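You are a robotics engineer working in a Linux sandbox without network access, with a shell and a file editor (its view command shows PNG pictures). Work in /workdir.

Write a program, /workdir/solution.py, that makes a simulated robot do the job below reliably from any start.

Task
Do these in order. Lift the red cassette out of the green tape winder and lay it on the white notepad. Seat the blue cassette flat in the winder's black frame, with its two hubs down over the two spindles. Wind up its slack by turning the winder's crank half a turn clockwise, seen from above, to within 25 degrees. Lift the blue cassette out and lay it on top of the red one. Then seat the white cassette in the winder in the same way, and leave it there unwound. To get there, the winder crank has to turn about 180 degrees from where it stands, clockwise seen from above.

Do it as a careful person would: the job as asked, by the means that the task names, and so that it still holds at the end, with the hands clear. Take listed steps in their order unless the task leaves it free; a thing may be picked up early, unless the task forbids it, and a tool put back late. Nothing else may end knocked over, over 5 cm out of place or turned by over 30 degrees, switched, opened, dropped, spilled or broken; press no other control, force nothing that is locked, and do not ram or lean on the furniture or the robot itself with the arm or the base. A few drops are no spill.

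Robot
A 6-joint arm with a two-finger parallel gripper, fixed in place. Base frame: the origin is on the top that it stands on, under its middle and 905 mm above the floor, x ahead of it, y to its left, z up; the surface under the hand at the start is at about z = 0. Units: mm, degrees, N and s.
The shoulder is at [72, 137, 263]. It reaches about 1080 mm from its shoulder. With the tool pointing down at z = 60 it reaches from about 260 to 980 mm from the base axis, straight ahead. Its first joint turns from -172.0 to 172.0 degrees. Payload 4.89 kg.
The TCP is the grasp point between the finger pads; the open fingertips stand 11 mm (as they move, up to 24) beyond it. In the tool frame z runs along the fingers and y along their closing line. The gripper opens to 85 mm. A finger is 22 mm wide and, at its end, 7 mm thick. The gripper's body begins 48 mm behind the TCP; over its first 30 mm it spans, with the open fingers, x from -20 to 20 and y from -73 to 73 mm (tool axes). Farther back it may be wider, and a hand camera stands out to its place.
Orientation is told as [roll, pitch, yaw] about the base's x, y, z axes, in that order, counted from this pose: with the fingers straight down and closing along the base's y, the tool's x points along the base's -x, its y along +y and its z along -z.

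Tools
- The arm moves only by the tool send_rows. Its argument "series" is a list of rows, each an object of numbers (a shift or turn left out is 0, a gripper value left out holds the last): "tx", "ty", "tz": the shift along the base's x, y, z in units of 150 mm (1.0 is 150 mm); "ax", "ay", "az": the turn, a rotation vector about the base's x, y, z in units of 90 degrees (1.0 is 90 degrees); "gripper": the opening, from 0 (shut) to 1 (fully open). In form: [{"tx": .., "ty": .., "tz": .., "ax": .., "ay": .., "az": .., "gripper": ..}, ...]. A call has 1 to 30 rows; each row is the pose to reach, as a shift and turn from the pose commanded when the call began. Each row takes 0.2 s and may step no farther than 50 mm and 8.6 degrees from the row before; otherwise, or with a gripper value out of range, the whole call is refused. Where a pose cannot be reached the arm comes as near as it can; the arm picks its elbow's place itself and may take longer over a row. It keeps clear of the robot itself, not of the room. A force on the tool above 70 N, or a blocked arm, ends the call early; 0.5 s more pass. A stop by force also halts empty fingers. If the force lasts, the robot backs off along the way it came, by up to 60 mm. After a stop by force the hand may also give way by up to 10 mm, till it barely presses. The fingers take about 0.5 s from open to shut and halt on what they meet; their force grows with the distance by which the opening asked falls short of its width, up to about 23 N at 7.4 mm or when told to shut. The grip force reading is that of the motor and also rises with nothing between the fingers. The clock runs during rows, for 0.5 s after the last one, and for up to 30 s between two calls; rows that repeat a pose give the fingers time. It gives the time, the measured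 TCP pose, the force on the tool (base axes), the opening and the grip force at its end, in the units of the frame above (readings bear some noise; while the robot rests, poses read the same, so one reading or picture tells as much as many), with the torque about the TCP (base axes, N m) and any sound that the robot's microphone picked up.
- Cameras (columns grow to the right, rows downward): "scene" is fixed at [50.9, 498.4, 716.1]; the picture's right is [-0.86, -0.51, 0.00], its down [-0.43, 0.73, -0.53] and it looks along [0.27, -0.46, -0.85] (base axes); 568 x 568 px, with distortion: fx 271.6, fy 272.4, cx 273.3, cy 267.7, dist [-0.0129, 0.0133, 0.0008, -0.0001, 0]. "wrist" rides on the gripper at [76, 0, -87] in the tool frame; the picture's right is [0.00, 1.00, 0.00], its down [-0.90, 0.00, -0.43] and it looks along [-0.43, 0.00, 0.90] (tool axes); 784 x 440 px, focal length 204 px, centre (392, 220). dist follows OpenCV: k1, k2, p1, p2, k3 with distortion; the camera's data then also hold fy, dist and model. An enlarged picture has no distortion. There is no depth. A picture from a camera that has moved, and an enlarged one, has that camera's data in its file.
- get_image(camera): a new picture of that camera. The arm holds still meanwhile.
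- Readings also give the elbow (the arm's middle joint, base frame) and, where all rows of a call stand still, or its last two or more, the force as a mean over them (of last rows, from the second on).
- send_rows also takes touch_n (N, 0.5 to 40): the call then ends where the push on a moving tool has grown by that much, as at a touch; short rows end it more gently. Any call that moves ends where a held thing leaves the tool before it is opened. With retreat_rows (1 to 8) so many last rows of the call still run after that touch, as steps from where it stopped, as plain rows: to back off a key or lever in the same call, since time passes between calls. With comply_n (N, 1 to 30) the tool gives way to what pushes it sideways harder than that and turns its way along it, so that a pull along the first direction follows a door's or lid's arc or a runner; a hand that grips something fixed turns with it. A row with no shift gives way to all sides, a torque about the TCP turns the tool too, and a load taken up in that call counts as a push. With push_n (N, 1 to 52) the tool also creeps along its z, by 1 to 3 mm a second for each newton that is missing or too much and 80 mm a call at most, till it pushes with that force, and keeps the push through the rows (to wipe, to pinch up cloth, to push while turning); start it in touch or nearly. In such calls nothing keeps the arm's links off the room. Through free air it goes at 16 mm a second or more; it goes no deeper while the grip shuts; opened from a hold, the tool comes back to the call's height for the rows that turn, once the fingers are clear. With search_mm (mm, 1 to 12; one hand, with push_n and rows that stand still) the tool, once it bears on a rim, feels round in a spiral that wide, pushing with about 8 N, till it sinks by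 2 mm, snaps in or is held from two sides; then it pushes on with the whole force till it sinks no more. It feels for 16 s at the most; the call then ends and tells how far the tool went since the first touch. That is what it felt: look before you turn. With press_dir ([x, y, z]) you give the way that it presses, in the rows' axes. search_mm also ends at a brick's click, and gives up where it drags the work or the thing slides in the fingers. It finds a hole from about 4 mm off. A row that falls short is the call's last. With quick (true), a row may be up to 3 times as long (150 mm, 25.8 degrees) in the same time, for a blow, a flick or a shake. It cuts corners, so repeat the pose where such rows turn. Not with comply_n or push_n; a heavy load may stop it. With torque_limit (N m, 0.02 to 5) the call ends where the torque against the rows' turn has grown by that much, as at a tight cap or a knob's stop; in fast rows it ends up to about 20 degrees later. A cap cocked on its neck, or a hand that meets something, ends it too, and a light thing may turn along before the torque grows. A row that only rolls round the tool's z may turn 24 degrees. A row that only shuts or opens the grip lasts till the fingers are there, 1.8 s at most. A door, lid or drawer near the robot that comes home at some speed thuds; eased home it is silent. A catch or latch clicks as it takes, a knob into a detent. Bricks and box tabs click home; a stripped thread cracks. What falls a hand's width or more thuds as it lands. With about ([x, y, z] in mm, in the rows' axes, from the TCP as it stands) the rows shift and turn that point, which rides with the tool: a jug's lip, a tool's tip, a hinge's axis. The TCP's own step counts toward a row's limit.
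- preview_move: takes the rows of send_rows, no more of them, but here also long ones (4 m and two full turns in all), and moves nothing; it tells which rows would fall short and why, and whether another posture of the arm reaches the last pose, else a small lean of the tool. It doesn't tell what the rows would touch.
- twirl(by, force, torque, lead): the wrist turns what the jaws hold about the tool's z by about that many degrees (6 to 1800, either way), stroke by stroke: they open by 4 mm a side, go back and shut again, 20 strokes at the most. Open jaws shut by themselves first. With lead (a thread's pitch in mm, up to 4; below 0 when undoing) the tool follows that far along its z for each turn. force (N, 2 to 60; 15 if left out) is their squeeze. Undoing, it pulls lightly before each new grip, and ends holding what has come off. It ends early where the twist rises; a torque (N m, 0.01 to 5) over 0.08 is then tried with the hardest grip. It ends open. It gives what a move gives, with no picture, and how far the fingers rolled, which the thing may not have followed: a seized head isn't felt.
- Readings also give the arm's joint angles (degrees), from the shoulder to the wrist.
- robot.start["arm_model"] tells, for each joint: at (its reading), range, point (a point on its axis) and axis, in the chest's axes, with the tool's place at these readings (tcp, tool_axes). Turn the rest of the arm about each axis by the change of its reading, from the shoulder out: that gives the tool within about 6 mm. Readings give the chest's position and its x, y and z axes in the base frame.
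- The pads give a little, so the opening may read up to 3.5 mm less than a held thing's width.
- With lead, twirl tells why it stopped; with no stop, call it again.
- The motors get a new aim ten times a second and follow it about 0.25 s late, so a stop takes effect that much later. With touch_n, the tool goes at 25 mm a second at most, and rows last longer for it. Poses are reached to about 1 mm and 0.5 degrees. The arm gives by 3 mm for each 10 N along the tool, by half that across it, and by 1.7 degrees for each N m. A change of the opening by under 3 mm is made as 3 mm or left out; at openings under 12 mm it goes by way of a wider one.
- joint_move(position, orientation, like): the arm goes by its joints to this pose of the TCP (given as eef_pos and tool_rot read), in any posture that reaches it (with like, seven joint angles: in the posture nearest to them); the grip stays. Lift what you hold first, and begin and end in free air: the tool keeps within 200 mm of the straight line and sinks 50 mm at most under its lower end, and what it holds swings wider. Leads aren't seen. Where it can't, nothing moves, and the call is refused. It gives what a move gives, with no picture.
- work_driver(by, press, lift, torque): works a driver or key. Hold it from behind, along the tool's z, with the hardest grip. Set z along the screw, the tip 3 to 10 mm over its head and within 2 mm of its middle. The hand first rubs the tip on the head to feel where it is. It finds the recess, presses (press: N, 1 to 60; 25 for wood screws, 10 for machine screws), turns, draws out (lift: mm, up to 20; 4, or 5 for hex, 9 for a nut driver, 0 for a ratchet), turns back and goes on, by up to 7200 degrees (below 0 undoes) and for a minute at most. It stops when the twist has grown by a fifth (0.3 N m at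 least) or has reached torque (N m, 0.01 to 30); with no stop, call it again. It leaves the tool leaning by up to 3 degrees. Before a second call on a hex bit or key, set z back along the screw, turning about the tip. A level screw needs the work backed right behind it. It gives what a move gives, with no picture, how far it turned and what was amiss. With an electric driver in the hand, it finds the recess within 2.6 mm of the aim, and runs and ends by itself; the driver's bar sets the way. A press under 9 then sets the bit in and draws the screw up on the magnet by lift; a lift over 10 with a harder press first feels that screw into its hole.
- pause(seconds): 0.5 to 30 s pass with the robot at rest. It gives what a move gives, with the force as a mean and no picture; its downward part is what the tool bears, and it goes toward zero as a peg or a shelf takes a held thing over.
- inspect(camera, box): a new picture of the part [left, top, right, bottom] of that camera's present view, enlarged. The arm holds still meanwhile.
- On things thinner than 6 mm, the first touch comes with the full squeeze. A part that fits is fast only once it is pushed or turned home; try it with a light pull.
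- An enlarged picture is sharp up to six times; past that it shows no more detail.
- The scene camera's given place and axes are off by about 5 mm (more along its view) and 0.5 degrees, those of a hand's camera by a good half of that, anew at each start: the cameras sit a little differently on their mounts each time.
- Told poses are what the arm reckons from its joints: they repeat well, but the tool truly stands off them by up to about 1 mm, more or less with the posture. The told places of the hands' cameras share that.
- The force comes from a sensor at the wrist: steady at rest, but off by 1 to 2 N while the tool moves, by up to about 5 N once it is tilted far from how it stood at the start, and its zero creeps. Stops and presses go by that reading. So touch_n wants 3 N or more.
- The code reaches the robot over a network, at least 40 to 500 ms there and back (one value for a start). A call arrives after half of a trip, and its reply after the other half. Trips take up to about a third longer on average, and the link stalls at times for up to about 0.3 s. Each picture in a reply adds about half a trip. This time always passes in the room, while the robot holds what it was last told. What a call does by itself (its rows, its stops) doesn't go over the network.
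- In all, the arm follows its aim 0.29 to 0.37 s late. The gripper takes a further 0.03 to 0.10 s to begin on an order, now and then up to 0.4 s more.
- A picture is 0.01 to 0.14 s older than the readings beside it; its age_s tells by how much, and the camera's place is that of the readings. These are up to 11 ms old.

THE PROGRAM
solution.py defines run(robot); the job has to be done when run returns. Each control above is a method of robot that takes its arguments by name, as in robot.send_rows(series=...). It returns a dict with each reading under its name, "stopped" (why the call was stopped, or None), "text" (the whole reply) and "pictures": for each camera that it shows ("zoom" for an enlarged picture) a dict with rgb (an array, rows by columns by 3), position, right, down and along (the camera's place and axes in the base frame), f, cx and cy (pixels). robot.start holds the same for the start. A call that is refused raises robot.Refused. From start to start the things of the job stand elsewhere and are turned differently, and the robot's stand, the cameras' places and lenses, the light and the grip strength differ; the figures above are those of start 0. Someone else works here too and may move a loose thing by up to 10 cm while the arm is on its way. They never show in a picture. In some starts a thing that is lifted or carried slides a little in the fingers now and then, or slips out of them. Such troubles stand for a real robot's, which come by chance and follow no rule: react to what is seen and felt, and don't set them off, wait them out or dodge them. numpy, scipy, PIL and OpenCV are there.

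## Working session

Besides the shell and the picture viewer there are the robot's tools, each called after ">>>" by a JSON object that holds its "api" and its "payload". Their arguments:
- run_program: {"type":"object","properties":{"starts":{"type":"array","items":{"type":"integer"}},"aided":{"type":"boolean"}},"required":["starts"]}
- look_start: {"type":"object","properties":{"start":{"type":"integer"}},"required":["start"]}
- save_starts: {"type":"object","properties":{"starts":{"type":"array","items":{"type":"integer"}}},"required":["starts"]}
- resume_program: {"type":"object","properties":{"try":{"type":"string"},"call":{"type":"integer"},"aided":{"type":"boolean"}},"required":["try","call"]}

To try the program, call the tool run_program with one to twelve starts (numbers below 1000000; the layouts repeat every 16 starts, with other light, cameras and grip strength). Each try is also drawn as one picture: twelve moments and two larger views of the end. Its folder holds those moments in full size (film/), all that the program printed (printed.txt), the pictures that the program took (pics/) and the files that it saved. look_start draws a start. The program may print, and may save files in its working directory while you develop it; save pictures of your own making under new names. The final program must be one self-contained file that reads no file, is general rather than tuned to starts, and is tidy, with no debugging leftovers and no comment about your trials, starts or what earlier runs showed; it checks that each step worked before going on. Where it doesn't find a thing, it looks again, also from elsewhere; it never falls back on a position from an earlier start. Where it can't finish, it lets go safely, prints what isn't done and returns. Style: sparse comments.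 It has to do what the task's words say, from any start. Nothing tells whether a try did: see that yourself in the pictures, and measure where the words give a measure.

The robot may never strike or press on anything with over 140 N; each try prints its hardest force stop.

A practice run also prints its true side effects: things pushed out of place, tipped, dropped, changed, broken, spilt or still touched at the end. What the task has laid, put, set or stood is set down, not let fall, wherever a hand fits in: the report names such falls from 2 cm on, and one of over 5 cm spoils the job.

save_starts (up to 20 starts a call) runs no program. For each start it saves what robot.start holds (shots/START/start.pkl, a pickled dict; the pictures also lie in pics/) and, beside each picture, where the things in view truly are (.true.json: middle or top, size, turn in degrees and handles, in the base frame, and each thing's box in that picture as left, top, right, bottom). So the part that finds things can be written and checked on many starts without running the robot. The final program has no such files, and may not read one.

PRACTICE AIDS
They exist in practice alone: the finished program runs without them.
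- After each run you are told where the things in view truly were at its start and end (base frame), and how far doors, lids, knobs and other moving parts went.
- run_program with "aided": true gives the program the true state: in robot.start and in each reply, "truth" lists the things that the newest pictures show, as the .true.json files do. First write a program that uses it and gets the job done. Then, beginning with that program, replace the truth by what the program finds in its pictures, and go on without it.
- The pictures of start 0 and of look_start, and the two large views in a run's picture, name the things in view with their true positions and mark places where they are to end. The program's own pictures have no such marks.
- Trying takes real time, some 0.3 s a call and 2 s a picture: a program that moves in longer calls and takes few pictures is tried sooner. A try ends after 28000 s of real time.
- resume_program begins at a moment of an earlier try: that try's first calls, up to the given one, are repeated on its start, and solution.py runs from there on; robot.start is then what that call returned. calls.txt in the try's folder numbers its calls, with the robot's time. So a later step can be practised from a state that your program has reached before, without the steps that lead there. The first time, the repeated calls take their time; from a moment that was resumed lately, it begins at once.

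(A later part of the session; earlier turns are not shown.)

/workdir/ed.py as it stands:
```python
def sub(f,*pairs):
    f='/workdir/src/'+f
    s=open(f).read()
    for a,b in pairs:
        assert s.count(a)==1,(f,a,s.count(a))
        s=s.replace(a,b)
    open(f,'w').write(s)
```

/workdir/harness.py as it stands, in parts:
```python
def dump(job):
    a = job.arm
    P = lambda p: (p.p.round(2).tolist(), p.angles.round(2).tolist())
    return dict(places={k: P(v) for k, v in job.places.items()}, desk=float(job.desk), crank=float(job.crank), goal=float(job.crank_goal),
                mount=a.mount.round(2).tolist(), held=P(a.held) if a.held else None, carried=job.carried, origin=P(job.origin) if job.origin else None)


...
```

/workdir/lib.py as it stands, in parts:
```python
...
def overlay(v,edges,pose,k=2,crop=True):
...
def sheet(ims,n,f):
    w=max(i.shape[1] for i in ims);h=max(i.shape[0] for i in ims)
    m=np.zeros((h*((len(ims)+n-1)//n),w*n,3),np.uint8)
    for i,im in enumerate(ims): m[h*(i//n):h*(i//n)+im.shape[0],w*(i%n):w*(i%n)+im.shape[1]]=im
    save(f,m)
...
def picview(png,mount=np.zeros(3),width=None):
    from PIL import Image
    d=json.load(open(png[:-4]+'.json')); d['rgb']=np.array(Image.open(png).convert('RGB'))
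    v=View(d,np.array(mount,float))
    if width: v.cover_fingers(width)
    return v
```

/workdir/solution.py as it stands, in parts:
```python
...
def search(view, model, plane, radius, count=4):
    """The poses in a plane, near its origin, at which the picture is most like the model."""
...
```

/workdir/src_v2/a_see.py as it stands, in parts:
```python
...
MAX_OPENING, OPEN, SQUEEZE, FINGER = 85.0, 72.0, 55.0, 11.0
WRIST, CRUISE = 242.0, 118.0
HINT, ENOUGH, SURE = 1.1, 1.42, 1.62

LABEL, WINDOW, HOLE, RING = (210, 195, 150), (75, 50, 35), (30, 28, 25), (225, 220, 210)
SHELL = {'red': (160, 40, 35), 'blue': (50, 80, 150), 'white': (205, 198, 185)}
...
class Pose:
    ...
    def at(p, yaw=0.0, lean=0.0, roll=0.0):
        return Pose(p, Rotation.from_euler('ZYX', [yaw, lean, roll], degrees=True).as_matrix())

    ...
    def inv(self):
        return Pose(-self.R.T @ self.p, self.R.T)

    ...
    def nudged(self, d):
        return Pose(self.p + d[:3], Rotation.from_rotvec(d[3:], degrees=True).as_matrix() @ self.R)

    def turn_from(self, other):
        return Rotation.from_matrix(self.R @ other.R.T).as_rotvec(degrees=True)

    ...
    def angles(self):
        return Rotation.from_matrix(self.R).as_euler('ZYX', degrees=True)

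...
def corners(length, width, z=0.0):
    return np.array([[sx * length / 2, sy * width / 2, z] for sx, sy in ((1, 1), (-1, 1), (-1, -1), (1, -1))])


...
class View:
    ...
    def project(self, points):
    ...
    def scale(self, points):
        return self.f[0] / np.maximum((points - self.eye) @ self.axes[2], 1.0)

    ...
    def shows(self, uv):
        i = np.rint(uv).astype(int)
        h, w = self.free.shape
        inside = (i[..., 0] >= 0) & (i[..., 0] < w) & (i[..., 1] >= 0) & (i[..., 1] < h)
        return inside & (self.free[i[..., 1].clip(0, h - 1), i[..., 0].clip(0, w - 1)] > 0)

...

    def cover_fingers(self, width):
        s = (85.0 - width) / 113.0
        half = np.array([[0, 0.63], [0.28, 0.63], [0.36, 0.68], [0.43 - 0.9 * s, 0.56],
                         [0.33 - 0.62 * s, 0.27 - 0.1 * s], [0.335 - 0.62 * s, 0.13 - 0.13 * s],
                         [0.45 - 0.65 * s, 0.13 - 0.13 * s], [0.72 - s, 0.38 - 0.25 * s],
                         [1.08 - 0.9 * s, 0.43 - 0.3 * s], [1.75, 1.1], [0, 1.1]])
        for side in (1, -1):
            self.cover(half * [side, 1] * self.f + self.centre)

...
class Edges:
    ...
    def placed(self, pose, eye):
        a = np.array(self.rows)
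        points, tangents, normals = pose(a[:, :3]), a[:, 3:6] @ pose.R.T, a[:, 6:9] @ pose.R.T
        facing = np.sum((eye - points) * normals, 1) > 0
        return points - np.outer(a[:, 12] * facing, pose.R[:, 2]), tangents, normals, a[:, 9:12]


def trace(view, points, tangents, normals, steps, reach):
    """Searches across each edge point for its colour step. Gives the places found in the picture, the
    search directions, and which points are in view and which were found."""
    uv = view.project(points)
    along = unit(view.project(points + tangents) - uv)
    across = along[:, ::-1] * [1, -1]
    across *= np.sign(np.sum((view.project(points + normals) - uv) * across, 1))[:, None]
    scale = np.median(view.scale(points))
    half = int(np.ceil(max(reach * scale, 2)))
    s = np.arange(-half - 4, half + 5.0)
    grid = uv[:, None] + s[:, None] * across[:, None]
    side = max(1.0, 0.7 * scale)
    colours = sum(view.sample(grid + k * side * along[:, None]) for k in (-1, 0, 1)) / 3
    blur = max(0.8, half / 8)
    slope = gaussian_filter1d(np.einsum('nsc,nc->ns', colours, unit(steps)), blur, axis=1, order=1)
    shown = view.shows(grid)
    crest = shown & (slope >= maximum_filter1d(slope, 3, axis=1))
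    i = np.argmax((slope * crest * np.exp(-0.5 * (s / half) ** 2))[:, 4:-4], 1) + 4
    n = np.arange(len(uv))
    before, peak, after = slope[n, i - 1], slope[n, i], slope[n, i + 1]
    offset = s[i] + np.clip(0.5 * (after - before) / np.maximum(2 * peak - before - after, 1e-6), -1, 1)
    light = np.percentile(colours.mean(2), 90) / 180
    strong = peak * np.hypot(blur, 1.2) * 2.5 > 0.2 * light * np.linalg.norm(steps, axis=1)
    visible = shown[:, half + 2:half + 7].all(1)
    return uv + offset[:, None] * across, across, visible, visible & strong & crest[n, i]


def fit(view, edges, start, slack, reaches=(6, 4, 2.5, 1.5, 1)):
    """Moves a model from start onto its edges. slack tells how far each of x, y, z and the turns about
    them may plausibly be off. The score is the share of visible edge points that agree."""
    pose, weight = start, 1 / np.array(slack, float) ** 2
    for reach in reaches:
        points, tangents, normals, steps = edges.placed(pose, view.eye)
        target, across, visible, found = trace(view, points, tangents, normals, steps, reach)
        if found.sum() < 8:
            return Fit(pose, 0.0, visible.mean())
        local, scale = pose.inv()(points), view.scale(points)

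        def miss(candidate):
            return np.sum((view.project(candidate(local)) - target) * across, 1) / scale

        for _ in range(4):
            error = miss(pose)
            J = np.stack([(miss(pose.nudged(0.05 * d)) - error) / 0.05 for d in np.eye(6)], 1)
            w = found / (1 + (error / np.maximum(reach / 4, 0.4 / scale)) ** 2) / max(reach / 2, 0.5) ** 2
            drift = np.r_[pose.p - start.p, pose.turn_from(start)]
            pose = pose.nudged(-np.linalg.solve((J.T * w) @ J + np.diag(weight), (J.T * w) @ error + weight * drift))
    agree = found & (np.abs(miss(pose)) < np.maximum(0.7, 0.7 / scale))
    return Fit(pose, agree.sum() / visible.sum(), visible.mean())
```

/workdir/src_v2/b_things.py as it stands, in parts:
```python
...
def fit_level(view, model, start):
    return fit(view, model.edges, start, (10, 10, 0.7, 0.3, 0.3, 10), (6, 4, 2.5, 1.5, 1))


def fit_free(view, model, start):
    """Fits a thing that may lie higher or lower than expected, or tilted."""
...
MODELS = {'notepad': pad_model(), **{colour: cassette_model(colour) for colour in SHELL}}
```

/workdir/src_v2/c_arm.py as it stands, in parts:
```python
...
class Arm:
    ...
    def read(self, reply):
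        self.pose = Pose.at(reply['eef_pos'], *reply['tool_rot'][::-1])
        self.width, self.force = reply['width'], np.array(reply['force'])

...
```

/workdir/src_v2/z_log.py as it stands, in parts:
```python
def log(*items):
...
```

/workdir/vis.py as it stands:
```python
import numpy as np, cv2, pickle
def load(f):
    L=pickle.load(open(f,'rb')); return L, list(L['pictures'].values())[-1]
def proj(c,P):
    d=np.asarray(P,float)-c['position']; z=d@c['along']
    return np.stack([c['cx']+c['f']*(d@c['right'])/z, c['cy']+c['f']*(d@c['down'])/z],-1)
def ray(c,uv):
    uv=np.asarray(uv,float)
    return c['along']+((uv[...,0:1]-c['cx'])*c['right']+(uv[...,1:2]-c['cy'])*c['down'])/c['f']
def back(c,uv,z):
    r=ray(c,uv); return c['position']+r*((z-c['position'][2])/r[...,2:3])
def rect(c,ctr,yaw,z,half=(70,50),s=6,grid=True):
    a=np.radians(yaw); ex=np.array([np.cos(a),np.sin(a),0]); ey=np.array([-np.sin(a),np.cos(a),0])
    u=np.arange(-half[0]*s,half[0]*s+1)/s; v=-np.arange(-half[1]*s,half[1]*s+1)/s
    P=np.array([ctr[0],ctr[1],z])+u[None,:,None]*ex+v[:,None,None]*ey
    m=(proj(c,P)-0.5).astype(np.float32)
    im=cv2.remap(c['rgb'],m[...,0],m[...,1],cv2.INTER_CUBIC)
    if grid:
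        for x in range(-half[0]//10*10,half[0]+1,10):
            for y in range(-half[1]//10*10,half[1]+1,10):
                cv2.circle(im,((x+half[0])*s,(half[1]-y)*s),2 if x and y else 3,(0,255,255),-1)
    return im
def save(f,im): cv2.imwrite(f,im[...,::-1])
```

```bash
cd /workdir; grep -n "sight blue\|held\|calib\|sight red\|sight white" runs/028_start1614/log.txt | cut -c1-120; ls runs/028_start1614/pics | grep png | tr '\n' ' '; cat runs/028_start1614/calls.txt | grep -v send_rows | tr '\n' ';'
```

```text
2:sight red 1.62 [520.9 -201.0 45.6][-179.9 -0.2 2.4]
11:calibrated [0.7 0.6 -4.7 519.6 -200.1] 49.66 [-0.1 0.0 0.1 0.1 0.1 0.0 -0.1 -0.1 -0.2 0.1 -0.0 0.0]
16:sight blue 1.37 [418.8 92.7 9.7][-103.7 0.0 0.0]
17:sight white 0.63 [516.4 -245.1 49.7][179.1 0.0 0.0]
18:sight blue 1.54 [419.1 92.6 9.7][-103.9 0.0 0.0]
21:sight white 1.28 [833.4 46.5 35.7][-38.0 0.0 0.0]
22:sight white 1.76 [867.2 48.5 9.7][-40.8 0.0 0.0]
28:sight red 1.63 [519.9 -199.9 49.7][-179.9 0.0 0.0]
34:held 1 s1.00 v0.96 [519.2 -199.4 62.8][-179.9 0.0 1.3] [6.7 0.0 -16.1][179.9 25.0 1.3]
37:held 1 s1.00 v0.96 [396.0 28.7 64.8][162.7 -0.1 1.6] [6.9 -0.1 -16.3][179.9 25.1 1.7]
42:held 1 s0.99 v0.96 [276.9 67.0 39.0][-107.9 -0.1 2.1] [6.8 0.1 -16.5][180.0 25.2 1.9]
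45:held 1 s0.99 v0.96 [277.5 66.6 25.8][-107.9 0.1 1.5] [6.5 0.4 -16.0][180.0 25.1 1.6]
49:sight red 1.89 [278.0 66.9 25.7][-108.0 0.0 0.0]
54:sight blue 1.80 [419.7 93.9 9.7][-103.9 0.0 0.0]
60:held 1 s0.99 v0.95 [419.4 93.6 24.2][-103.9 0.2 1.0] [3.7 0.2 -14.4][179.8 15.1 1.0]
63:held 1 s1.00 v0.95 [519.7 -200.2 98.5][-179.4 -0.2 0.9] [3.7 0.0 -14.6][179.8 15.1 0.9]
68:held 1 s1.00 v0.96 [519.6 -201.2 63.2][-179.9 0.3 0.6] [3.4 -0.1 -14.4][179.9 15.2 0.9]
71:held 1 s1.00 v0.96 [520.0 -199.9 51.5][-179.9 0.3 0.6] [3.4 0.0 -14.8][179.9 15.2 0.8]
75:sight blue 1.69 [520.3 -200.2 49.7][-179.9 0.0 0.0]
94:sight blue 1.66 [519.9 -200.0 49.7][-179.9 -0.8 5.1]
101:sight blue 1.64 [519.8 -199.9 49.7][-179.9 0.0 0.0]
107:held 1 s1.00 v0.97 [518.8 -199.8 62.5][-179.8 -0.1 0.9] [7.2 -0.2 -16.1][180.0 25.2 0.7]
110:held 1 s1.00 v0.96 [396.8 29.0 65.6][162.1 0.3 0.8] [7.2 0.2 -15.7][179.9 25.2 1.0]
111:sight red 1.80 [278.2 66.0 25.7][-108.0 0.0 0.0]
115:held 1 s0.99 v0.97 [278.2 65.9 48.5][-107.9 0.2 1.1] [7.2 0.0 -16.2][180.0 25.3 1.1]
118:held 1 s0.99 v0.99 [278.1 65.9 35.6][-107.9 0.0 1.3] [6.9 0.1 -15.9][180.0 25.0 1.3]
122:sight blue 1.85 [278.0 66.0 35.1][-107.9 -0.1 4.2]
129:sight blue 1.86 [277.9 66.1 35.1][-107.9 -0.1 4.4]
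135:held 1 s0.99 v0.98 [277.9 65.7 50.5][-108.4 -0.3 1.7] [6.9 -0.0 -13.6][179.5 30.1 -3.2]
137:held 1 s1.00 v0.98 [396.5 28.1 67.5][162.2 0.3 -3.6] [7.0 -0.2 -13.1][179.6 30.1 -3.6]
138:sight red 1.79 [278.0 66.0 25.7][-107.9 0.0 0.0]
142:held 1 s0.98 v0.98 [278.2 66.1 48.7][-107.7 0.2 0.5] [7.1 -0.0 -13.0][179.6 30.2 -3.2]
145:held 1 s0.97 v0.98 [277.9 65.8 36.1][-107.7 0.3 -0.1] [6.9 -0.1 -13.2][179.6 30.2 -3.2]
149:sight blue 1.88 [278.1 65.8 35.7][-107.6 0.0 0.0]
153:sight white 1.81 [866.9 47.8 9.7][-40.9 0.0 0.0]
159:held 1 s1.00 v0.96 [867.3 48.2 23.5][-40.3 0.4 0.3] [7.5 0.1 -15.1][-179.8 25.3 0.4]
162:held 1 s0.99 v0.96 [519.2 -199.7 99.2][-179.8 -0.2 0.2] [7.2 0.0 -15.2][-179.9 25.3 0.1]
167:held 1 s0.97 v0.96 [520.2 -200.4 62.8][-179.8 -0.4 0.1] [7.2 -0.2 -15.1][-179.9 25.3 0.2]
170:held 1 s0.96 v0.96 [519.3 -200.2 50.6][-179.8 0.5 0.5] [7.0 0.0 -15.2][-179.9 25.5 0.3]
174:sight white 1.75 [519.5 -199.9 49.7][-179.8 0.0 0.0]
000_scene.png 000_wrist.png 001_wrist.png 002_scene.png 004_zoom.png 008_zoom.png 011_zoom.png 013_zoom.png 019_zoom.png 022_zoom.png 023_wrist.png 024_zoom.png 028_wrist.png 029_zoom.png 032_wrist.png 033_zoom.png 036_zoom.png 042_zoom.png 046_zoom.png 047_zoom.png 052_zoom.png 056_zoom.png 059_zoom.png 062_zoom.png 068_zoom.png 072_zoom.png 073_zoom.png 078_zoom.png 081_zoom.png 085_zoom.png 087_zoom.png 099_zoom.png 103_zoom.png 107_zoom.png 113_zoom.png 117_zoom.png 118_zoom.png 123_zoom.png 126_zoom.png 129_zoom.png 134_zoom.png 140_zoom.png 142_zoom.png 143_zoom.png 148_zoom.png 151_zoom.png 154_zoom.png 157_zoom.png 162_zoom.png 166_zoom.png 167_zoom.png 171_zoom.png 174_zoom.png 178_zoom.png 1 0.1 s get_image;2 1.4 s get_image;4 5.7 s inspect;7 14.8 s inspect;9 19.4 s inspect;11 24.1 s inspect;16 30.0 s inspect;18 32.0 s inspect;19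 32.2 s get_image;20 46.4 s inspect;22 52.7 s get_image;23 60.8 s inspect;25 63.5 s get_image;26 64.5 s inspect;28 68.1 s inspect;33 76.6 s inspect;36 87.3 s inspect;37 87.4 s inspect;41 95.7 s inspect;44 99.2 s inspect;47 103.3 s inspect;49 106.0 s inspect;54 116.0 s inspect;57 126.1 s inspect;58 126.3 s inspect;62 130.2 s inspect;65 133.3 s inspect;68 137.4 s inspect;70 139.4 s inspect;80 160.9 s inspect;83 170.0 s inspect;87 175.3 s inspect;92 185.4 s inspect;95 196.1 s inspect;96 196.2 s inspect;100 204.2 s inspect;103 207.8 s inspect;106 211.9 s inspect;110 216.1 s inspect;115 225.1 s inspect;117 230.2 s inspect;118 230.3 s inspect;122 238.5 s inspect;125 241.9 s inspect;128 246.0 s inspect;130 252.0 s inspect;135 262.1 s inspect;138 274.4 s inspect;139 274.6 s inspect;143 278.5 s inspect;146 281.9 s inspect;149 286.0 s inspect;
```

```bash
cd /workdir; cat > t12.py <<'E'
from lib import *
import os; os.chdir('/workdir/tmp')
d='/workdir/runs/028_start1614/pics/'
m=[0.7,0.6,-4.7]
ims=[]
for f,pose in (('099',Pose.at([519.9,-200,49.7],180)),('129',Pose.at([278,66,35.7],-108)),('162',Pose.at([278,66,35.7],-108))):
    v=picview(d+f+'_zoom.png',m,72)
    fr=fit_free(v,MODELS['blue'],pose); fl=fit_level(v,MODELS['blue'],pose)
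    print(f,'free',fr.score,fr.pose.p.round(1),fr.pose.angles.round(1),'level',fl.score,fl.pose.p.round(1),fl.pose.angles.round(1), v.scale(pose.p))
    ims+=[overlay(v,MODELS['blue'].edges,fr.pose),overlay(v,MODELS['blue'].edges,fl.pose)]
sheet(ims,2,'/workdir/tmp/m.png')
E
python3 t12.py
```

```text
099 free 1.0 [ 520.1 -199.5   49.9] [-1.8e+02 -1.0e-01  2.0e-01] level 1.0 [ 520.1 -199.5   49.9] [-1.799e+02 -0.000e+00  1.000e-01] 2.3594275089646266
129 free 0.9691358024691358 [278.   66.1  35.1] [-1.079e+02 -1.000e-01  4.200e+00] level 0.9938271604938271 [278.   66.   35.9] [-1.079e+02  0.000e+00  1.000e-01] 2.2313863284494357
162 free 0.0 [278.   66.   35.7] [-108.    0.    0.] level 0.0 [278.   66.   35.7] [-108.    0.    0.] 3.093448733661872
```

View /workdir/tmp/m.png

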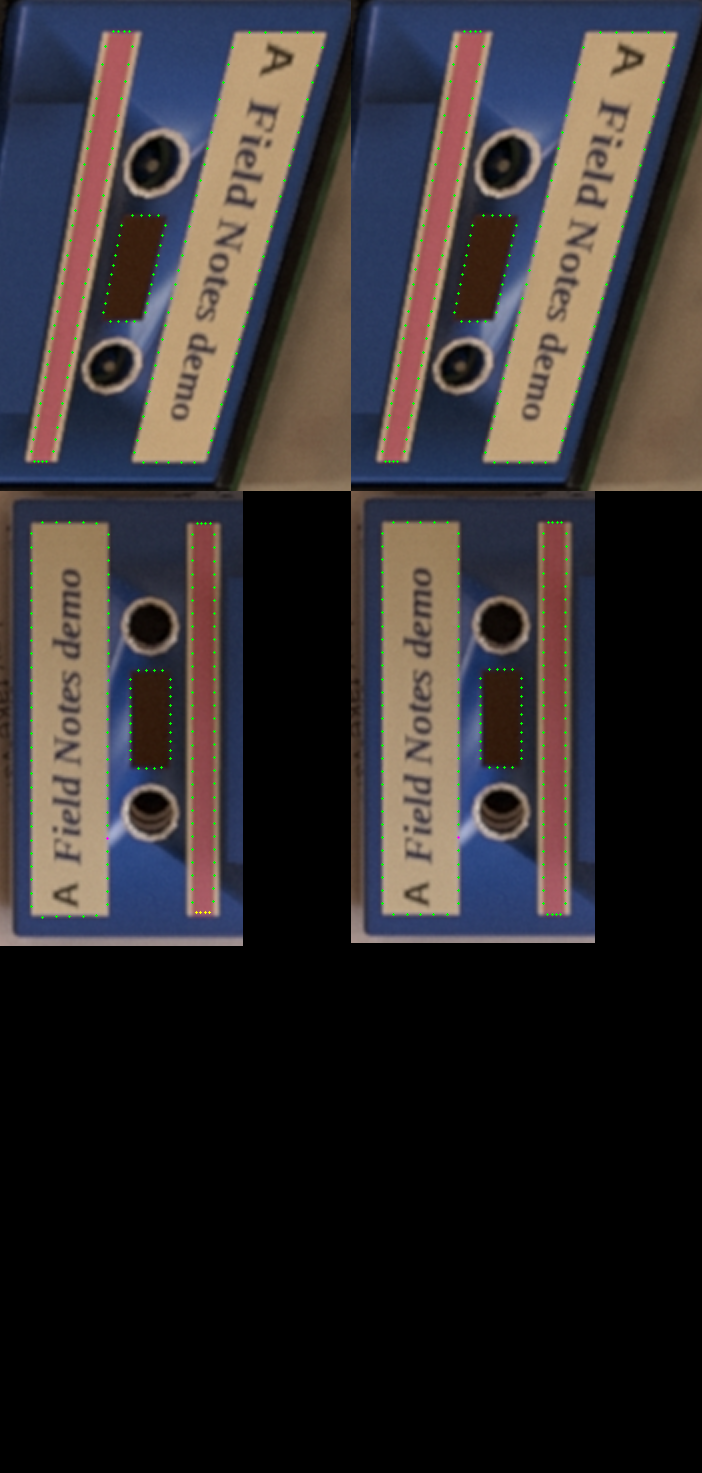

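```bash
cd /workdir; cat > t13.py <<'E'
from lib import *
import os,re,sys
from multiprocessing import Pool
cv2.setNumThreads(1)
def new_free(view, model, start):
    near = fit(view, model.edges, start, (10, 10, 1, 0.5, 0.5, 10), (5, 3, 2, 1)).pose
    results = [fit(view, model.edges, near, (10, 10, 8, 5, 5, 5), reaches) for reaches in ((1, 1, 1), (3, 2, 1.5, 1))]
    if max(result.score for result in results) < 0.92:
        results.append(fit(view, model.edges, start, (15, 15, 15, 10, 10, 10), (8, 6, 4, 2.5, 1.5, 1)))
    return max(results, key=lambda result: result.score)
def one(d):
    L=open(d+'/log.txt').read().splitlines(); out=[]
    m=[float(x) for x in [l for l in L if l.startswith('calib')][0].split('[')[1].split()[:3]]
    P=[]
    for l in L[11:]:
        g=re.match(r'sight (red|blue|white) ([\d.]+) \[(.*?)\]\[(.*?)\]',l)
        if g and float(g[2])>1.6 and g[4].endswith('0.0 0.0'):
            p=Pose.at([float(x) for x in g[3].split()],float(g[4].split()[0]))
            if all(c!=g[1] or np.linalg.norm(q.p-p.p)>3 for c,q in P): P.append((g[1],p))
    for f in sorted(glob.glob(d+'/pics/*zoom.png'))[5:]:
        v=picview(f,m,72)
        for c,p in P:
            if not v.shows(v.project(p(corners(80,40)))).all(): continue
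            lv=fit_level(v,MODELS[c],p)
            if lv.score<0.93 or np.linalg.norm(lv.pose.p-p.p)>1.2: continue
            for k in range(2):
                s=p.nudged(np.r_[np.random.uniform(-1.5,1.5,2),0,0,0,np.random.uniform(-4,4)])
                a,b=fit_free(v,MODELS[c],s),new_free(v,MODELS[c],s)
                out.append((a.pose.tilt,b.pose.tilt,a.pose.p[2]-p.p[2],b.pose.p[2]-p.p[2],1/v.scale(p.p),c,f[-30:]))
    return out
if __name__=='__main__':
    R=sum(Pool(os.cpu_count()).map(one,sorted(glob.glob('/workdir/runs/028_*'))),[])
    A=np.array([r[:5] for r in R]); print(len(A))
    print('tilt pct',np.percentile(A[:,:2],[50,90,99,100],axis=0).round(1).T); print('z',np.percentile(abs(A[:,2:4]),[50,90,99,100],axis=0).round(1).T)
    for r in sorted(R,key=lambda r:-r[1])[:8]: print(np.round(r[:5],2),r[5:])
E
nproc; time python3 t13.py
```

```text
2
386
tilt pct [[0.7 2.  4.2 5.2]
 [0.8 2.1 4.5 5.3]]
z [[0.3 0.9 1.5 2. ]
 [0.3 0.9 1.5 2. ]]
[ 5.17  5.34 -0.01 -0.01  0.44] ('blue', '28_start1614/pics/103_zoom.png')
[ 5.17  5.34 -0.01 -0.01  0.44] ('blue', '28_start1614/pics/103_zoom.png')
[ 4.18  4.82 -0.57 -0.63  0.45] ('blue', '28_start1614/pics/129_zoom.png')
[ 4.18  4.82 -0.57 -0.63  0.45] ('blue', '28_start1614/pics/129_zoom.png')
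[ 4.35  4.48 -0.58 -0.61  0.45] ('blue', '28_start1614/pics/134_zoom.png')
[ 4.36  4.48 -0.58 -0.61  0.45] ('blue', '28_start1614/pics/134_zoom.png')
[ 3.75  3.81 -0.3  -0.31  0.46] ('blue', '28_start1614/pics/154_zoom.png')
[ 3.75  3.8  -0.3  -0.31  0.46] ('blue', '28_start1614/pics/154_zoom.png')
real	0m18.470s
user	0m34.145s
sys	0m0.226s
```

```bash
cd /workdir; cat > t14.py <<'E'
from lib import *
import os,re,sys
from multiprocessing import Pool
cv2.setNumThreads(1)
def cases(d):
    L=open(d+'/log.txt').read().splitlines(); out=[]
    m=[float(x) for x in [l for l in L if l.startswith('calib')][0].split('[')[1].split()[:3]]
    P=[]
    for l in L[11:]:
        g=re.match(r'sight (red|blue|white) ([\d.]+) \[(.*?)\]\[(.*?)\]',l)
        if g and float(g[2])>1.6 and g[4].endswith('0.0 0.0'):
            p=Pose.at([float(x) for x in g[3].split()],float(g[4].split()[0]))
            if all(c!=g[1] or np.linalg.norm(q.p-p.p)>3 for c,q in P): P.append((g[1],p))
    for f in sorted(glob.glob(d+'/pics/*zoom.png'))[5:]:
        v=picview(f,m,72)
        for c,p in P:
            if not v.shows(v.project(p(corners(80,40)))).all(): continue
            lv=fit_level(v,MODELS[c],p)
            if lv.score<0.93 or np.linalg.norm(lv.pose.p-p.p)>1.2: continue
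            out.append((f,m,c,lv.pose.p,lv.pose.R))
    return out
if __name__=='__main__':
    if not os.path.exists('tmp/cases.pkl'):
        pickle.dump(sum(Pool(2).map(cases,sorted(glob.glob('/workdir/runs/028_*'))),[]),open('tmp/cases.pkl','wb'))
    C=pickle.load(open('tmp/cases.pkl','rb'))
    res={}
    for f,m,c,p,R in C:
        v=picview(f,m,72); pose=Pose(p,R); E=MODELS[c].edges; a=np.array(E.rows)
        pts,t,n,st=E.placed(pose,v.eye); tg,ac,vis,fo=trace(v,pts,t,n,st,1)
        uv=v.project(pts); per=np.sum((v.project(pts+n)-uv)*ac,1)
        e=np.sum((tg-uv)*ac,1)/per
        keys=[('y=%.1f'%r[1] if abs(r[7])>.5 else '|x|=%.0f,y%d'%(abs(r[0]),-12 if r[1]<-8 else 18 if r[1]>8 else 0)) for r in a]
        for k in set(keys):
            s=np.array([q==k for q in keys])&fo
            if s.sum()>2: res.setdefault(c,{}).setdefault(k,[]).append((np.median(e[s]),'1614' in f))
    for c in res:
        print(c)
        for k in sorted(res[c]):
            x=np.array(res[c][k]); print('  ',k,'outward %.2f sd %.2f | 1614: %.2f'%(x[:,0].mean(),x[:,0].std(),x[x[:,1]>0,0].mean()))
E
python3 t14.py
```

```text
red
   y=-14.5 outward -0.11 sd 0.05 | 1614: -0.18
   y=-4.5 outward 0.06 sd 0.23 | 1614: -0.03
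   y=-9.5 outward -0.07 sd 0.04 | 1614: -0.12
   y=26.5 outward 0.09 sd 0.04 | 1614: 0.12
   y=4.5 outward -0.05 sd 0.05 | 1614: -0.10
   y=9.5 outward 0.11 sd 0.04 | 1614: 0.17
   |x|=11,y0 outward -0.04 sd 0.05 | 1614: -0.11
   |x|=44,y-12 outward -0.10 sd 0.07 | 1614: -0.16
   |x|=44,y18 outward 0.07 sd 0.04 | 1614: 0.10
blue
   y=-14.5 outward -0.15 sd 0.09 | 1614: -0.27
   y=-4.5 outward -0.06 sd 0.11 | 1614: -0.17
   y=-9.5 outward -0.07 sd 0.04 | 1614: -0.12
   y=26.5 outward 0.07 sd 0.04 | 1614: 0.13
   y=4.5 outward -0.10 sd 0.07 | 1614: -0.20
   y=9.5 outward 0.12 sd 0.05 | 1614: 0.19
   |x|=11,y0 outward -0.10 sd 0.07 | 1614: -0.19
   |x|=44,y-12 outward 0.03 sd 0.04 | 1614: 0.07
   |x|=44,y18 outward 0.03 sd 0.03 | 1614: 0.04
white
   y=-14.5 outward -0.07 sd 0.05 | 1614: -0.12
   y=-4.5 outward -0.04 sd 0.08 | 1614: -0.16
   y=-9.5 outward -0.09 sd 0.05 | 1614: -0.16
   y=26.5 outward 0.00 sd 0.03 | 1614: -0.02
   y=4.5 outward -0.11 sd 0.07 | 1614: -0.23
   y=9.5 outward -0.04 sd 0.05 | 1614: -0.07
   |x|=11,y0 outward -0.08 sd 0.06 | 1614: -0.15
   |x|=44,y-12 outward -0.09 sd 0.07 | 1614: -0.07
   |x|=44,y18 outward 0.02 sd 0.07 | 1614: 0.08
```

```bash
cd /workdir; cat > t15.py <<'E'
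from lib import *
import lib, os
from multiprocessing import Pool
cv2.setNumThreads(1)
src=open('src/a_see.py').read()
T=src[src.index('def trace('):src.index('def fit(')]; F=src[src.index('def fit('):]
lin=T.replace("    light = np.percentile(colours.mean(2), 90) / 180\n","").replace("    blur = max(0.8","    light = np.percentile(colours.mean(2), 90) / 180\n    colours = (colours / (140 * light)) ** G * 140 * light / G\n    blur = max(0.8")
nui=F.replace("1 / np.array(slack, float) ** 2","1 / np.array([*slack, 0.5]) ** 2").replace("for d in np.eye(6)], 1)","for d in np.eye(6)] + [np.tanh(steps.mean(1) / 60)], 1)").replace("pose.turn_from(start)]","pose.turn_from(start), 0]").replace("weight * drift))","weight * drift)[:6])")
V={'old':T+F,'lin2.2':'G=2.2\n'+lin+F,'lin1.6':'G=1.6\n'+lin+F,'nui':T+nui}
def one(k):
    exec(V[k],lib.__dict__); out=[]; np.random.seed(0)
    for f,m,c,p,R in pickle.load(open('tmp/cases.pkl','rb')):
        v=picview(f,m,72); p=Pose.at(p,Pose(p,R).yaw); a=lib.fit_free(v,MODELS[c],p.nudged(np.r_[np.random.uniform(-1.5,1.5,2),0,0,0,np.random.uniform(-4,4)]))
        out.append((a.pose.tilt,abs(a.pose.p[2]-p.p[2]),1-a.score))
    return k,np.percentile(out,[50,90,99,100],axis=0).round(2).T.tolist()
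if __name__=='__main__':
    for r in Pool(2).map(one,V): print(*r)
E
python3 t15.py
```

```text
old [[0.71, 1.98, 4.19, 5.16], [0.14, 0.36, 0.84, 1.22], [0.0, 0.03, 0.06, 0.07]]
lin2.2 [[0.36, 0.84, 1.26, 1.53], [0.25, 0.56, 0.98, 1.08], [0.06, 0.09, 0.17, 0.21]]
lin1.6 [[0.47, 1.16, 1.96, 2.03], [0.18, 0.4, 0.64, 1.11], [0.01, 0.07, 0.09, 0.15]]
nui [[0.29, 0.67, 1.11, 1.34], [0.23, 0.5, 0.88, 0.96], [0.0, 0.03, 0.07, 0.07]]
```

```bash
cd /workdir; python3 - <<'E'
from ed import sub
sub('a_see.py',
("""    them may plausibly be off. The score is the share of visible edge points that agree.\"\"\"
    pose, weight = start, 1 / np.array(slack, float) ** 2
""","""    them may plausibly be off. A seventh unknown takes up how far blur widens the bright areas. The score
    is the share of visible edge points that agree.\"\"\"
    pose, weight = start, 1 / np.array([*slack, 0.5]) ** 2
"""),
("""        local, scale = pose.inv()(points), view.scale(points)
""","""        local, scale, swell = pose.inv()(points), view.scale(points), np.tanh(steps.mean(1) / 60)
"""),
("""            J = np.stack([(miss(pose.nudged(0.05 * d)) - error) / 0.05 for d in np.eye(6)], 1)
""","""            J = np.stack([(miss(pose.nudged(0.05 * d)) - error) / 0.05 for d in np.eye(6)] + [swell], 1)
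"""),
("""            drift = np.r_[pose.p - start.p, pose.turn_from(start)]
            pose = pose.nudged(-np.linalg.solve((J.T * w) @ J + np.diag(weight), (J.T * w) @ error + weight * drift))
""","""            drift = np.r_[pose.p - start.p, pose.turn_from(start), 0]
            change = np.linalg.solve((J.T * w) @ J + np.diag(weight), (J.T * w) @ error + weight * drift)
            pose = pose.nudged(-change[:6])
"""),
("""    def cover_fingers(self, width):
        s =""","""    def cover_fingers(self, width):
        s ="""),
("WRIST, CRUISE = 242.0, 118.0\nHINT, ENOUGH, SURE = 1.1, 1.42, 1.62","WRIST, CRUISE = 242.0, 118.0\n\n# Merits of a match (0 to 2): worth a closer look, accepted, and good enough to end a search.\nHINT, ENOUGH, SURE = 1.1, 1.42, 1.62"))
E
cat > final.sh <<'E'
cd /workdir && cat src/[a-d]*.py | grep -v '^ *log(' > solution.py && python3 -m py_compile solution.py && awk 'length>120{print FILENAME": "FNR": "length}' solution.py; python3 -m pyflakes solution.py 2>&1 | head
E
sh final.sh; sh build.sh; sed -n '/^class Job/,$p' src/d_job.py | sed -n '1,75p'
```

```text
solution.py: 865: 122
python3.13: No module named pyflakes
class Job:
    def __init__(self, robot):
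        self.arm, self.places, self.desk = Arm(robot), {}, 0.0
        self.crank = self.crank_goal = self.carried = self.origin = self.view = None
        self.blocked = []

    @property
    def winder(self):
        return self.places['winder']

    @property
    def clearing(self):
        return self.winder([0, -190, -DECK])

    @property
    def knob(self):
        return np.r_[PIVOT, KNOB_TOP] + CRANK_ARM * heading(self.crank)

    def solids(self, without):
        parts = [((0, -50, 0), 150, 190), ((0, 0, FRAME), 111, 74), ((*PIVOT, KNOB_FOOT), 64, 64), (self.knob, 16, 16)]
        sizes = {'notepad': (PAD_LENGTH, PAD_WIDTH), **dict.fromkeys(SHELL, (LENGTH, WIDTH))}
        return ([(self.winder * Pose(top), length, width) for top, length, width in parts] +
                [(pose, *sizes[name]) for name, pose in self.places.items() if name not in ('winder', without)])

    # Getting about

    def travel(self, target, opening=None):
        """Rises above the crank, and goes to a pose by a way that passes in front of the winder."""
        arm, here = self.arm, self.arm.pose
        height = self.desk + CRUISE
        if arm.held:
            bottom = (here * arm.held)(corners(LENGTH, WIDTH, -THICK))[:, 2].min()
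            height = self.winder.p[2] + KNOB_TOP + 10 + here.p[2] - bottom
        start, end = here.raised(max(0, height - here.p[2])), target.raised(max(0, height - target.p[2]))
        stops = [start, end] if here.p[2] < height - 3 else [end]
        a, b = self.winder.inv()([start.p, end.p])
        front = a if a[1] < b[1] else b
        if abs(front[0]) > 220 and abs(a[1] - b[1]) > 100 and abs(a[0] - b[0]) > 150:
            way = path_between(start, end, 10)
            via = self.winder([np.clip(front[0], -130, 130), front[1], (a[2] + b[2]) / 2])
            stops.insert(-1, Pose(via, way[len(way) // 2].R))
        arm.go(*stops, opening=opening, step=30 if arm.held else 40)

    def carry(self, target):
        """Takes the held cassette low, round the knob and end first over the winder's edge, so that it
        would not tumble if it slipped."""
        arm, grip, knob = self.arm, self.arm.held.inv(), self.knob
        lane = knob[0] - np.copysign(WIDTH / 2 + 29, knob[0] + 1)

        def low(hand):
            return hand.raised(self.winder.p[2] + 16 - (hand * arm.held)(corners(LENGTH, WIDTH, -THICK))[:, 2].min())

        def way_out(hand, other):
            x, y, _ = self.winder.inv()((hand * arm.held).p)
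            if abs(x) > 75 or y < -60:
                return [hand.shifted(self.winder.R @ [0, -210 - y, 0])] if y > -175 else []
            ways = [[low(self.winder * Pose.at([lane, y, 0], yaw) * grip) for y in (-20, -210)] for yaw in (90, -90)]
            return min(ways, key=lambda way: swing(hand, way[0]) + swing(way[1], other) + awkwardness(way[1]))

        def clear(stops):
            way = [hand * arm.held for pair in zip(stops, stops[1:]) for hand in path_between(*pair, 10)]
            room = np.abs([pose.inv()(self.winder(knob))[:2] for pose in way]) - [LENGTH / 2, WIDTH / 2 + 6]
            return room.max(1).min() > 12

        start, end = low(arm.pose), low(target)
        out, back = way_out(start, end), way_out(end, start)[::-1]
        for via in ([], back[-1:], out + back) if gap(start.p, end.p) < 140 else (out + back,):
            if clear([start, *via, end]):
                return arm.go(start, *via, end, end.raised(max(0, target.p[2] - end.p[2])), step=30)
        self.travel(target)

    def back_off(self):
        arm = self.arm
        with suppress(Setback):
            if not arm.held and arm.width > 5:
```

```bash
cd /workdir; ls; cat final.sh build.sh; wc -l src/*.py
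```

```text
__pycache__
build.sh
bundle.pkl
bundle.py
dev.py
e1.py
e2.py
e3.py
e4.py
e5.py
e6.py
ed.py
ev.py
ev2.py
exp.sh
final.sh
harness.py
lay.py
lib.py
mont.py
pics
runs
short.py
shots
show.py
solution.py
src
src_v1
src_v2
start0
stats.py
t1.py
t10.py
t11.py
t12.py
t13.py
t14.py
t15.py
t2.py
t3.py
t4.py
t5.py
t6.py
t7.py
t8.py
t9.py
tmp
tri.py
vis.py
cd /workdir && cat src/[a-d]*.py | grep -v '^ *log(' > solution.py && python3 -m py_compile solution.py && awk 'length>120{print FILENAME": "FNR": "length}' solution.py; python3 -m pyflakes solution.py 2>&1 | head
cd /workdir && cat src/*.py > solution.py && python3 -m py_compile solution.py
  248 src/a_see.py
  134 src/b_things.py
  131 src/c_arm.py
  551 src/d_job.py
   13 src/z_log.py
 1077 total
```

```bash
cd /workdir; cat src/a_see.py
```

```text
"""Swap cassettes in a tape winder and wind one of them, guided by the wrist camera."""
from collections import namedtuple
from contextlib import suppress
from itertools import product, takewhile

import cv2
import numpy as np
from scipy.ndimage import gaussian_filter1d, maximum_filter1d
from scipy.spatial.transform import Rotation

# Lengths are in mm, angles in degrees. A thing's frame lies in the middle of its top face, with x
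# along its length. The winder's lies on the floor of its well, with -y towards the crank.
LENGTH, WIDTH, THICK, HUB = 100.0, 63.0, 10.0, 21.0
PAD_LENGTH, PAD_WIDTH, PAD_THICK = 130.0, 105.0, 16.0
BODY, DECK, FRAME = (147.0, 187.0), 40.0, 6.0
PIVOT, DISC, CRANK_ARM = (0.0, -90.0), 35.2, 28.0
KNOB_RADIUS, KNOB_FOOT, KNOB_TOP = 6.5, 7.0, 39.0
MAX_OPENING, OPEN, SQUEEZE, FINGER = 85.0, 72.0, 55.0, 11.0
WRIST, CRUISE = 242.0, 118.0

# Merits of a match (0 to 2): worth a closer look, accepted, and good enough to end a search.
HINT, ENOUGH, SURE = 1.1, 1.42, 1.62

LABEL, WINDOW, HOLE, RING = (210, 195, 150), (75, 50, 35), (30, 28, 25), (225, 220, 210)
SHELL = {'red': (160, 40, 35), 'blue': (50, 80, 150), 'white': (205, 198, 185)}
BAND = {'red': (55, 105, 50), 'blue': (205, 115, 125), 'white': (45, 75, 140)}
GREEN, BLACK, DESK, PAPER = (60, 100, 60), (40, 37, 32), (150, 142, 125), (190, 178, 180)
NAMES = {'winder': 'winder', 'notepad': 'notepad', **{colour: f'{colour} cassette' for colour in SHELL}}

UP = np.array([0.0, 0.0, 1.0])


# ---------------------------------------------------------------- geometry

def wrap(angle, period=360.0):
    return (angle + period / 2) % period - period / 2


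def nearest_turn(yaw, other):
    """yaw or its opposite, whichever is nearer to other."""
    return other + wrap(yaw - other, 180)


def unit(v):
    return v / np.maximum(np.linalg.norm(v, axis=-1, keepdims=True), 1e-9)


def heading(angle):
    return np.array([np.cos(np.radians(angle)), np.sin(np.radians(angle)), 0.0])


def bearing(v):
    return np.degrees(np.arctan2(v[1], v[0]))


def gap(a, b):
    return np.hypot(a[0] - b[0], a[1] - b[1])


class Pose:
    def __init__(self, p, R=np.eye(3)):
        self.p, self.R = np.array(p, float), R

    @staticmethod
    def at(p, yaw=0.0, lean=0.0, roll=0.0):
        return Pose(p, Rotation.from_euler('ZYX', [yaw, lean, roll], degrees=True).as_matrix())

    def __call__(self, points):
        return np.asarray(points, float) @ self.R.T + self.p

    def __mul__(self, other):
        return Pose(self(other.p), self.R @ other.R)

    def inv(self):
        return Pose(-self.R.T @ self.p, self.R.T)

    def shifted(self, d):
        return Pose(self.p + d, self.R)

    def raised(self, dz):
        return self.shifted(dz * UP)

    def nudged(self, d):
        return Pose(self.p + d[:3], Rotation.from_rotvec(d[3:], degrees=True).as_matrix() @ self.R)

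    def turn_from(self, other):
        return Rotation.from_matrix(self.R @ other.R.T).as_rotvec(degrees=True)

    @property
    def angles(self):
        return Rotation.from_matrix(self.R).as_euler('ZYX', degrees=True)

    @property
    def yaw(self):
        return bearing(self.R[:, 0])

    @property
    def tilt(self):
        return np.degrees(np.arccos(np.clip(self.R[2, 2], -1, 1)))


def corners(length, width, z=0.0):
    return np.array([[sx * length / 2, sy * width / 2, z] for sx, sy in ((1, 1), (-1, 1), (-1, -1), (1, -1))])


# ---------------------------------------------------------------- pictures

class View:
    """A picture with its camera, and a mask of the parts that the hand does not cover."""

    def __init__(self, picture, mount=np.zeros(3)):
        self.rgb = np.asarray(picture['rgb'], np.float32)
        self.axes = np.array([picture['right'], picture['down'], picture['along']], float)
        self.eye = np.asarray(picture['position'], float) + mount @ self.axes
        self.f = np.array([picture['f'], picture.get('fy', picture['f'])], float)
        self.centre = np.array([picture['cx'], picture['cy']], float) - 0.5
        self.dist = picture.get('dist')
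        self.free = np.ones(self.rgb.shape[:2], np.uint8)

    def project(self, points):
        q = (points - self.eye) @ self.axes.T
        n = np.clip(q[..., :2] / np.maximum(q[..., 2:], 1e-3), -20, 20)
        if self.dist is not None:
            k1, k2, p1, p2, k3 = self.dist[:5]
            x, y = n[..., 0], n[..., 1]
            r = np.minimum(x * x + y * y, 4.0)
            n = np.stack([x * k + 2 * p1 * x * y + p2 * (r + 2 * x * x),
                          y * k + 2 * p2 * x * y + p1 * (r + 2 * y * y)], -1)
        return n * self.f + self.centre

    def scale(self, points):
        return self.f[0] / np.maximum((points - self.eye) @ self.axes[2], 1.0)

    def sample(self, uv):
        uv = np.asarray(uv, np.float32)
        return cv2.remap(self.rgb, uv, None, cv2.INTER_LINEAR, borderMode=cv2.BORDER_REPLICATE)

    def shows(self, uv):
        i = np.rint(uv).astype(int)
        h, w = self.free.shape
        inside = (i[..., 0] >= 0) & (i[..., 0] < w) & (i[..., 1] >= 0) & (i[..., 1] < h)
        return inside & (self.free[i[..., 1].clip(0, h - 1), i[..., 0].clip(0, w - 1)] > 0)

    def cover(self, uv):
        cv2.fillPoly(self.free, [np.rint(uv).astype(np.int32)], 0)

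    def cover_fingers(self, width):
        s = (85.0 - width) / 113.0
        half = np.array([[0, 0.63], [0.28, 0.63], [0.36, 0.68], [0.43 - 0.9 * s, 0.56],
                         [0.33 - 0.62 * s, 0.27 - 0.1 * s], [0.335 - 0.62 * s, 0.13 - 0.13 * s],
                         [0.45 - 0.65 * s, 0.13 - 0.13 * s], [0.72 - s, 0.38 - 0.25 * s],
                         [1.08 - 0.9 * s, 0.43 - 0.3 * s], [1.75, 1.1], [0, 1.1]])
        for side in (1, -1):
            self.cover(half * [side, 1] * self.f + self.centre)

    def cover_cassette(self, pose):
        box = np.vstack([corners(LENGTH + 3, WIDTH + 3, z) for z in (0, -THICK)])
        self.cover(cv2.convexHull(self.project(pose(box)).astype(np.float32))[:, 0])


# ---------------------------------------------------------------- fitting models to edges

Fit = namedtuple('Fit', 'pose score seen')


class Edges:
    """Points on a model's edges, each with its direction, its normal and the colour step across it."""

    def __init__(self):
        self.rows = []

    def line(self, a, b, normal, inner, outer, drop=0.0, spacing=3.0):
        a, b = np.array(a, float), np.array(b, float)
        n = max(2, round(np.linalg.norm(b - a) / spacing))
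        step = np.subtract(outer, inner)
        self.rows += [np.r_[a + (b - a) * t, unit(b - a), normal, step, drop] for t in (np.arange(n) + 0.5) / n]

    def box(self, centre, length, width, inner, outer, drop=0.0, trim=1.0, spacing=3.0):
        """drop is the height of a wall, whose foot makes the outline wherever it faces the camera."""
        for normal, out, half in (((0, 1, 0), width, length), ((1, 0, 0), length, width)):
            for n in (np.array(normal), -np.array(normal)):
                middle, along = centre + n * out / 2, np.cross(UP, n) * (half / 2 - trim)
                self.line(middle - along, middle + along, n, inner, outer, drop, spacing)

    def circle(self, centre, radius, inner, outer, count=36):
        for angle in np.arange(count) * 360 / count:
            n = heading(angle)
            self.rows.append(np.r_[centre + radius * n, np.cross(UP, n), n, np.subtract(outer, inner), 0])

    def placed(self, pose, eye):
        a = np.array(self.rows)
        points, tangents, normals = pose(a[:, :3]), a[:, 3:6] @ pose.R.T, a[:, 6:9] @ pose.R.T
        facing = np.sum((eye - points) * normals, 1) > 0
        return points - np.outer(a[:, 12] * facing, pose.R[:, 2]), tangents, normals, a[:, 9:12]


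def trace(view, points, tangents, normals, steps, reach):
    """Searches across each edge point for its colour step. Gives the places found in the picture, the
    search directions, and which points are in view and which were found."""
    uv = view.project(points)
    along = unit(view.project(points + tangents) - uv)
    across = along[:, ::-1] * [1, -1]
    across *= np.sign(np.sum((view.project(points + normals) - uv) * across, 1))[:, None]
    scale = np.median(view.scale(points))
    half = int(np.ceil(max(reach * scale, 2)))
    s = np.arange(-half - 4, half + 5.0)
    grid = uv[:, None] + s[:, None] * across[:, None]
    side = max(1.0, 0.7 * scale)
    colours = sum(view.sample(grid + k * side * along[:, None]) for k in (-1, 0, 1)) / 3
    blur = max(0.8, half / 8)
    slope = gaussian_filter1d(np.einsum('nsc,nc->ns', colours, unit(steps)), blur, axis=1, order=1)
    shown = view.shows(grid)
    crest = shown & (slope >= maximum_filter1d(slope, 3, axis=1))
    i = np.argmax((slope * crest * np.exp(-0.5 * (s / half) ** 2))[:, 4:-4], 1) + 4
    n = np.arange(len(uv))
    before, peak, after = slope[n, i - 1], slope[n, i], slope[n, i + 1]
    offset = s[i] + np.clip(0.5 * (after - before) / np.maximum(2 * peak - before - after, 1e-6), -1, 1)
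    light = np.percentile(colours.mean(2), 90) / 180
    strong = peak * np.hypot(blur, 1.2) * 2.5 > 0.2 * light * np.linalg.norm(steps, axis=1)
    visible = shown[:, half + 2:half + 7].all(1)
    return uv + offset[:, None] * across, across, visible, visible & strong & crest[n, i]


def fit(view, edges, start, slack, reaches=(6, 4, 2.5, 1.5, 1)):
    """Moves a model from start onto its edges. slack tells how far each of x, y, z and the turns about
    them may plausibly be off. A seventh unknown takes up how far blur widens the bright areas. The score
    is the share of visible edge points that agree."""
    pose, weight = start, 1 / np.array([*slack, 0.5]) ** 2
    for reach in reaches:
        points, tangents, normals, steps = edges.placed(pose, view.eye)
        target, across, visible, found = trace(view, points, tangents, normals, steps, reach)
        if found.sum() < 8:
            return Fit(pose, 0.0, visible.mean())
        local, scale, swell = pose.inv()(points), view.scale(points), np.tanh(steps.mean(1) / 60)

        def miss(candidate):
            return np.sum((view.project(candidate(local)) - target) * across, 1) / scale

        for _ in range(4):
            error = miss(pose)
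            J = np.stack([(miss(pose.nudged(0.05 * d)) - error) / 0.05 for d in np.eye(6)] + [swell], 1)
            w = found / (1 + (error / np.maximum(reach / 4, 0.4 / scale)) ** 2) / max(reach / 2, 0.5) ** 2
            drift = np.r_[pose.p - start.p, pose.turn_from(start), 0]
            change = np.linalg.solve((J.T * w) @ J + np.diag(weight), (J.T * w) @ error + weight * drift)
            pose = pose.nudged(-change[:6])
    agree = found & (np.abs(miss(pose)) < np.maximum(0.7, 0.7 / scale))
    return Fit(pose, agree.sum() / visible.sum(), visible.mean())
```

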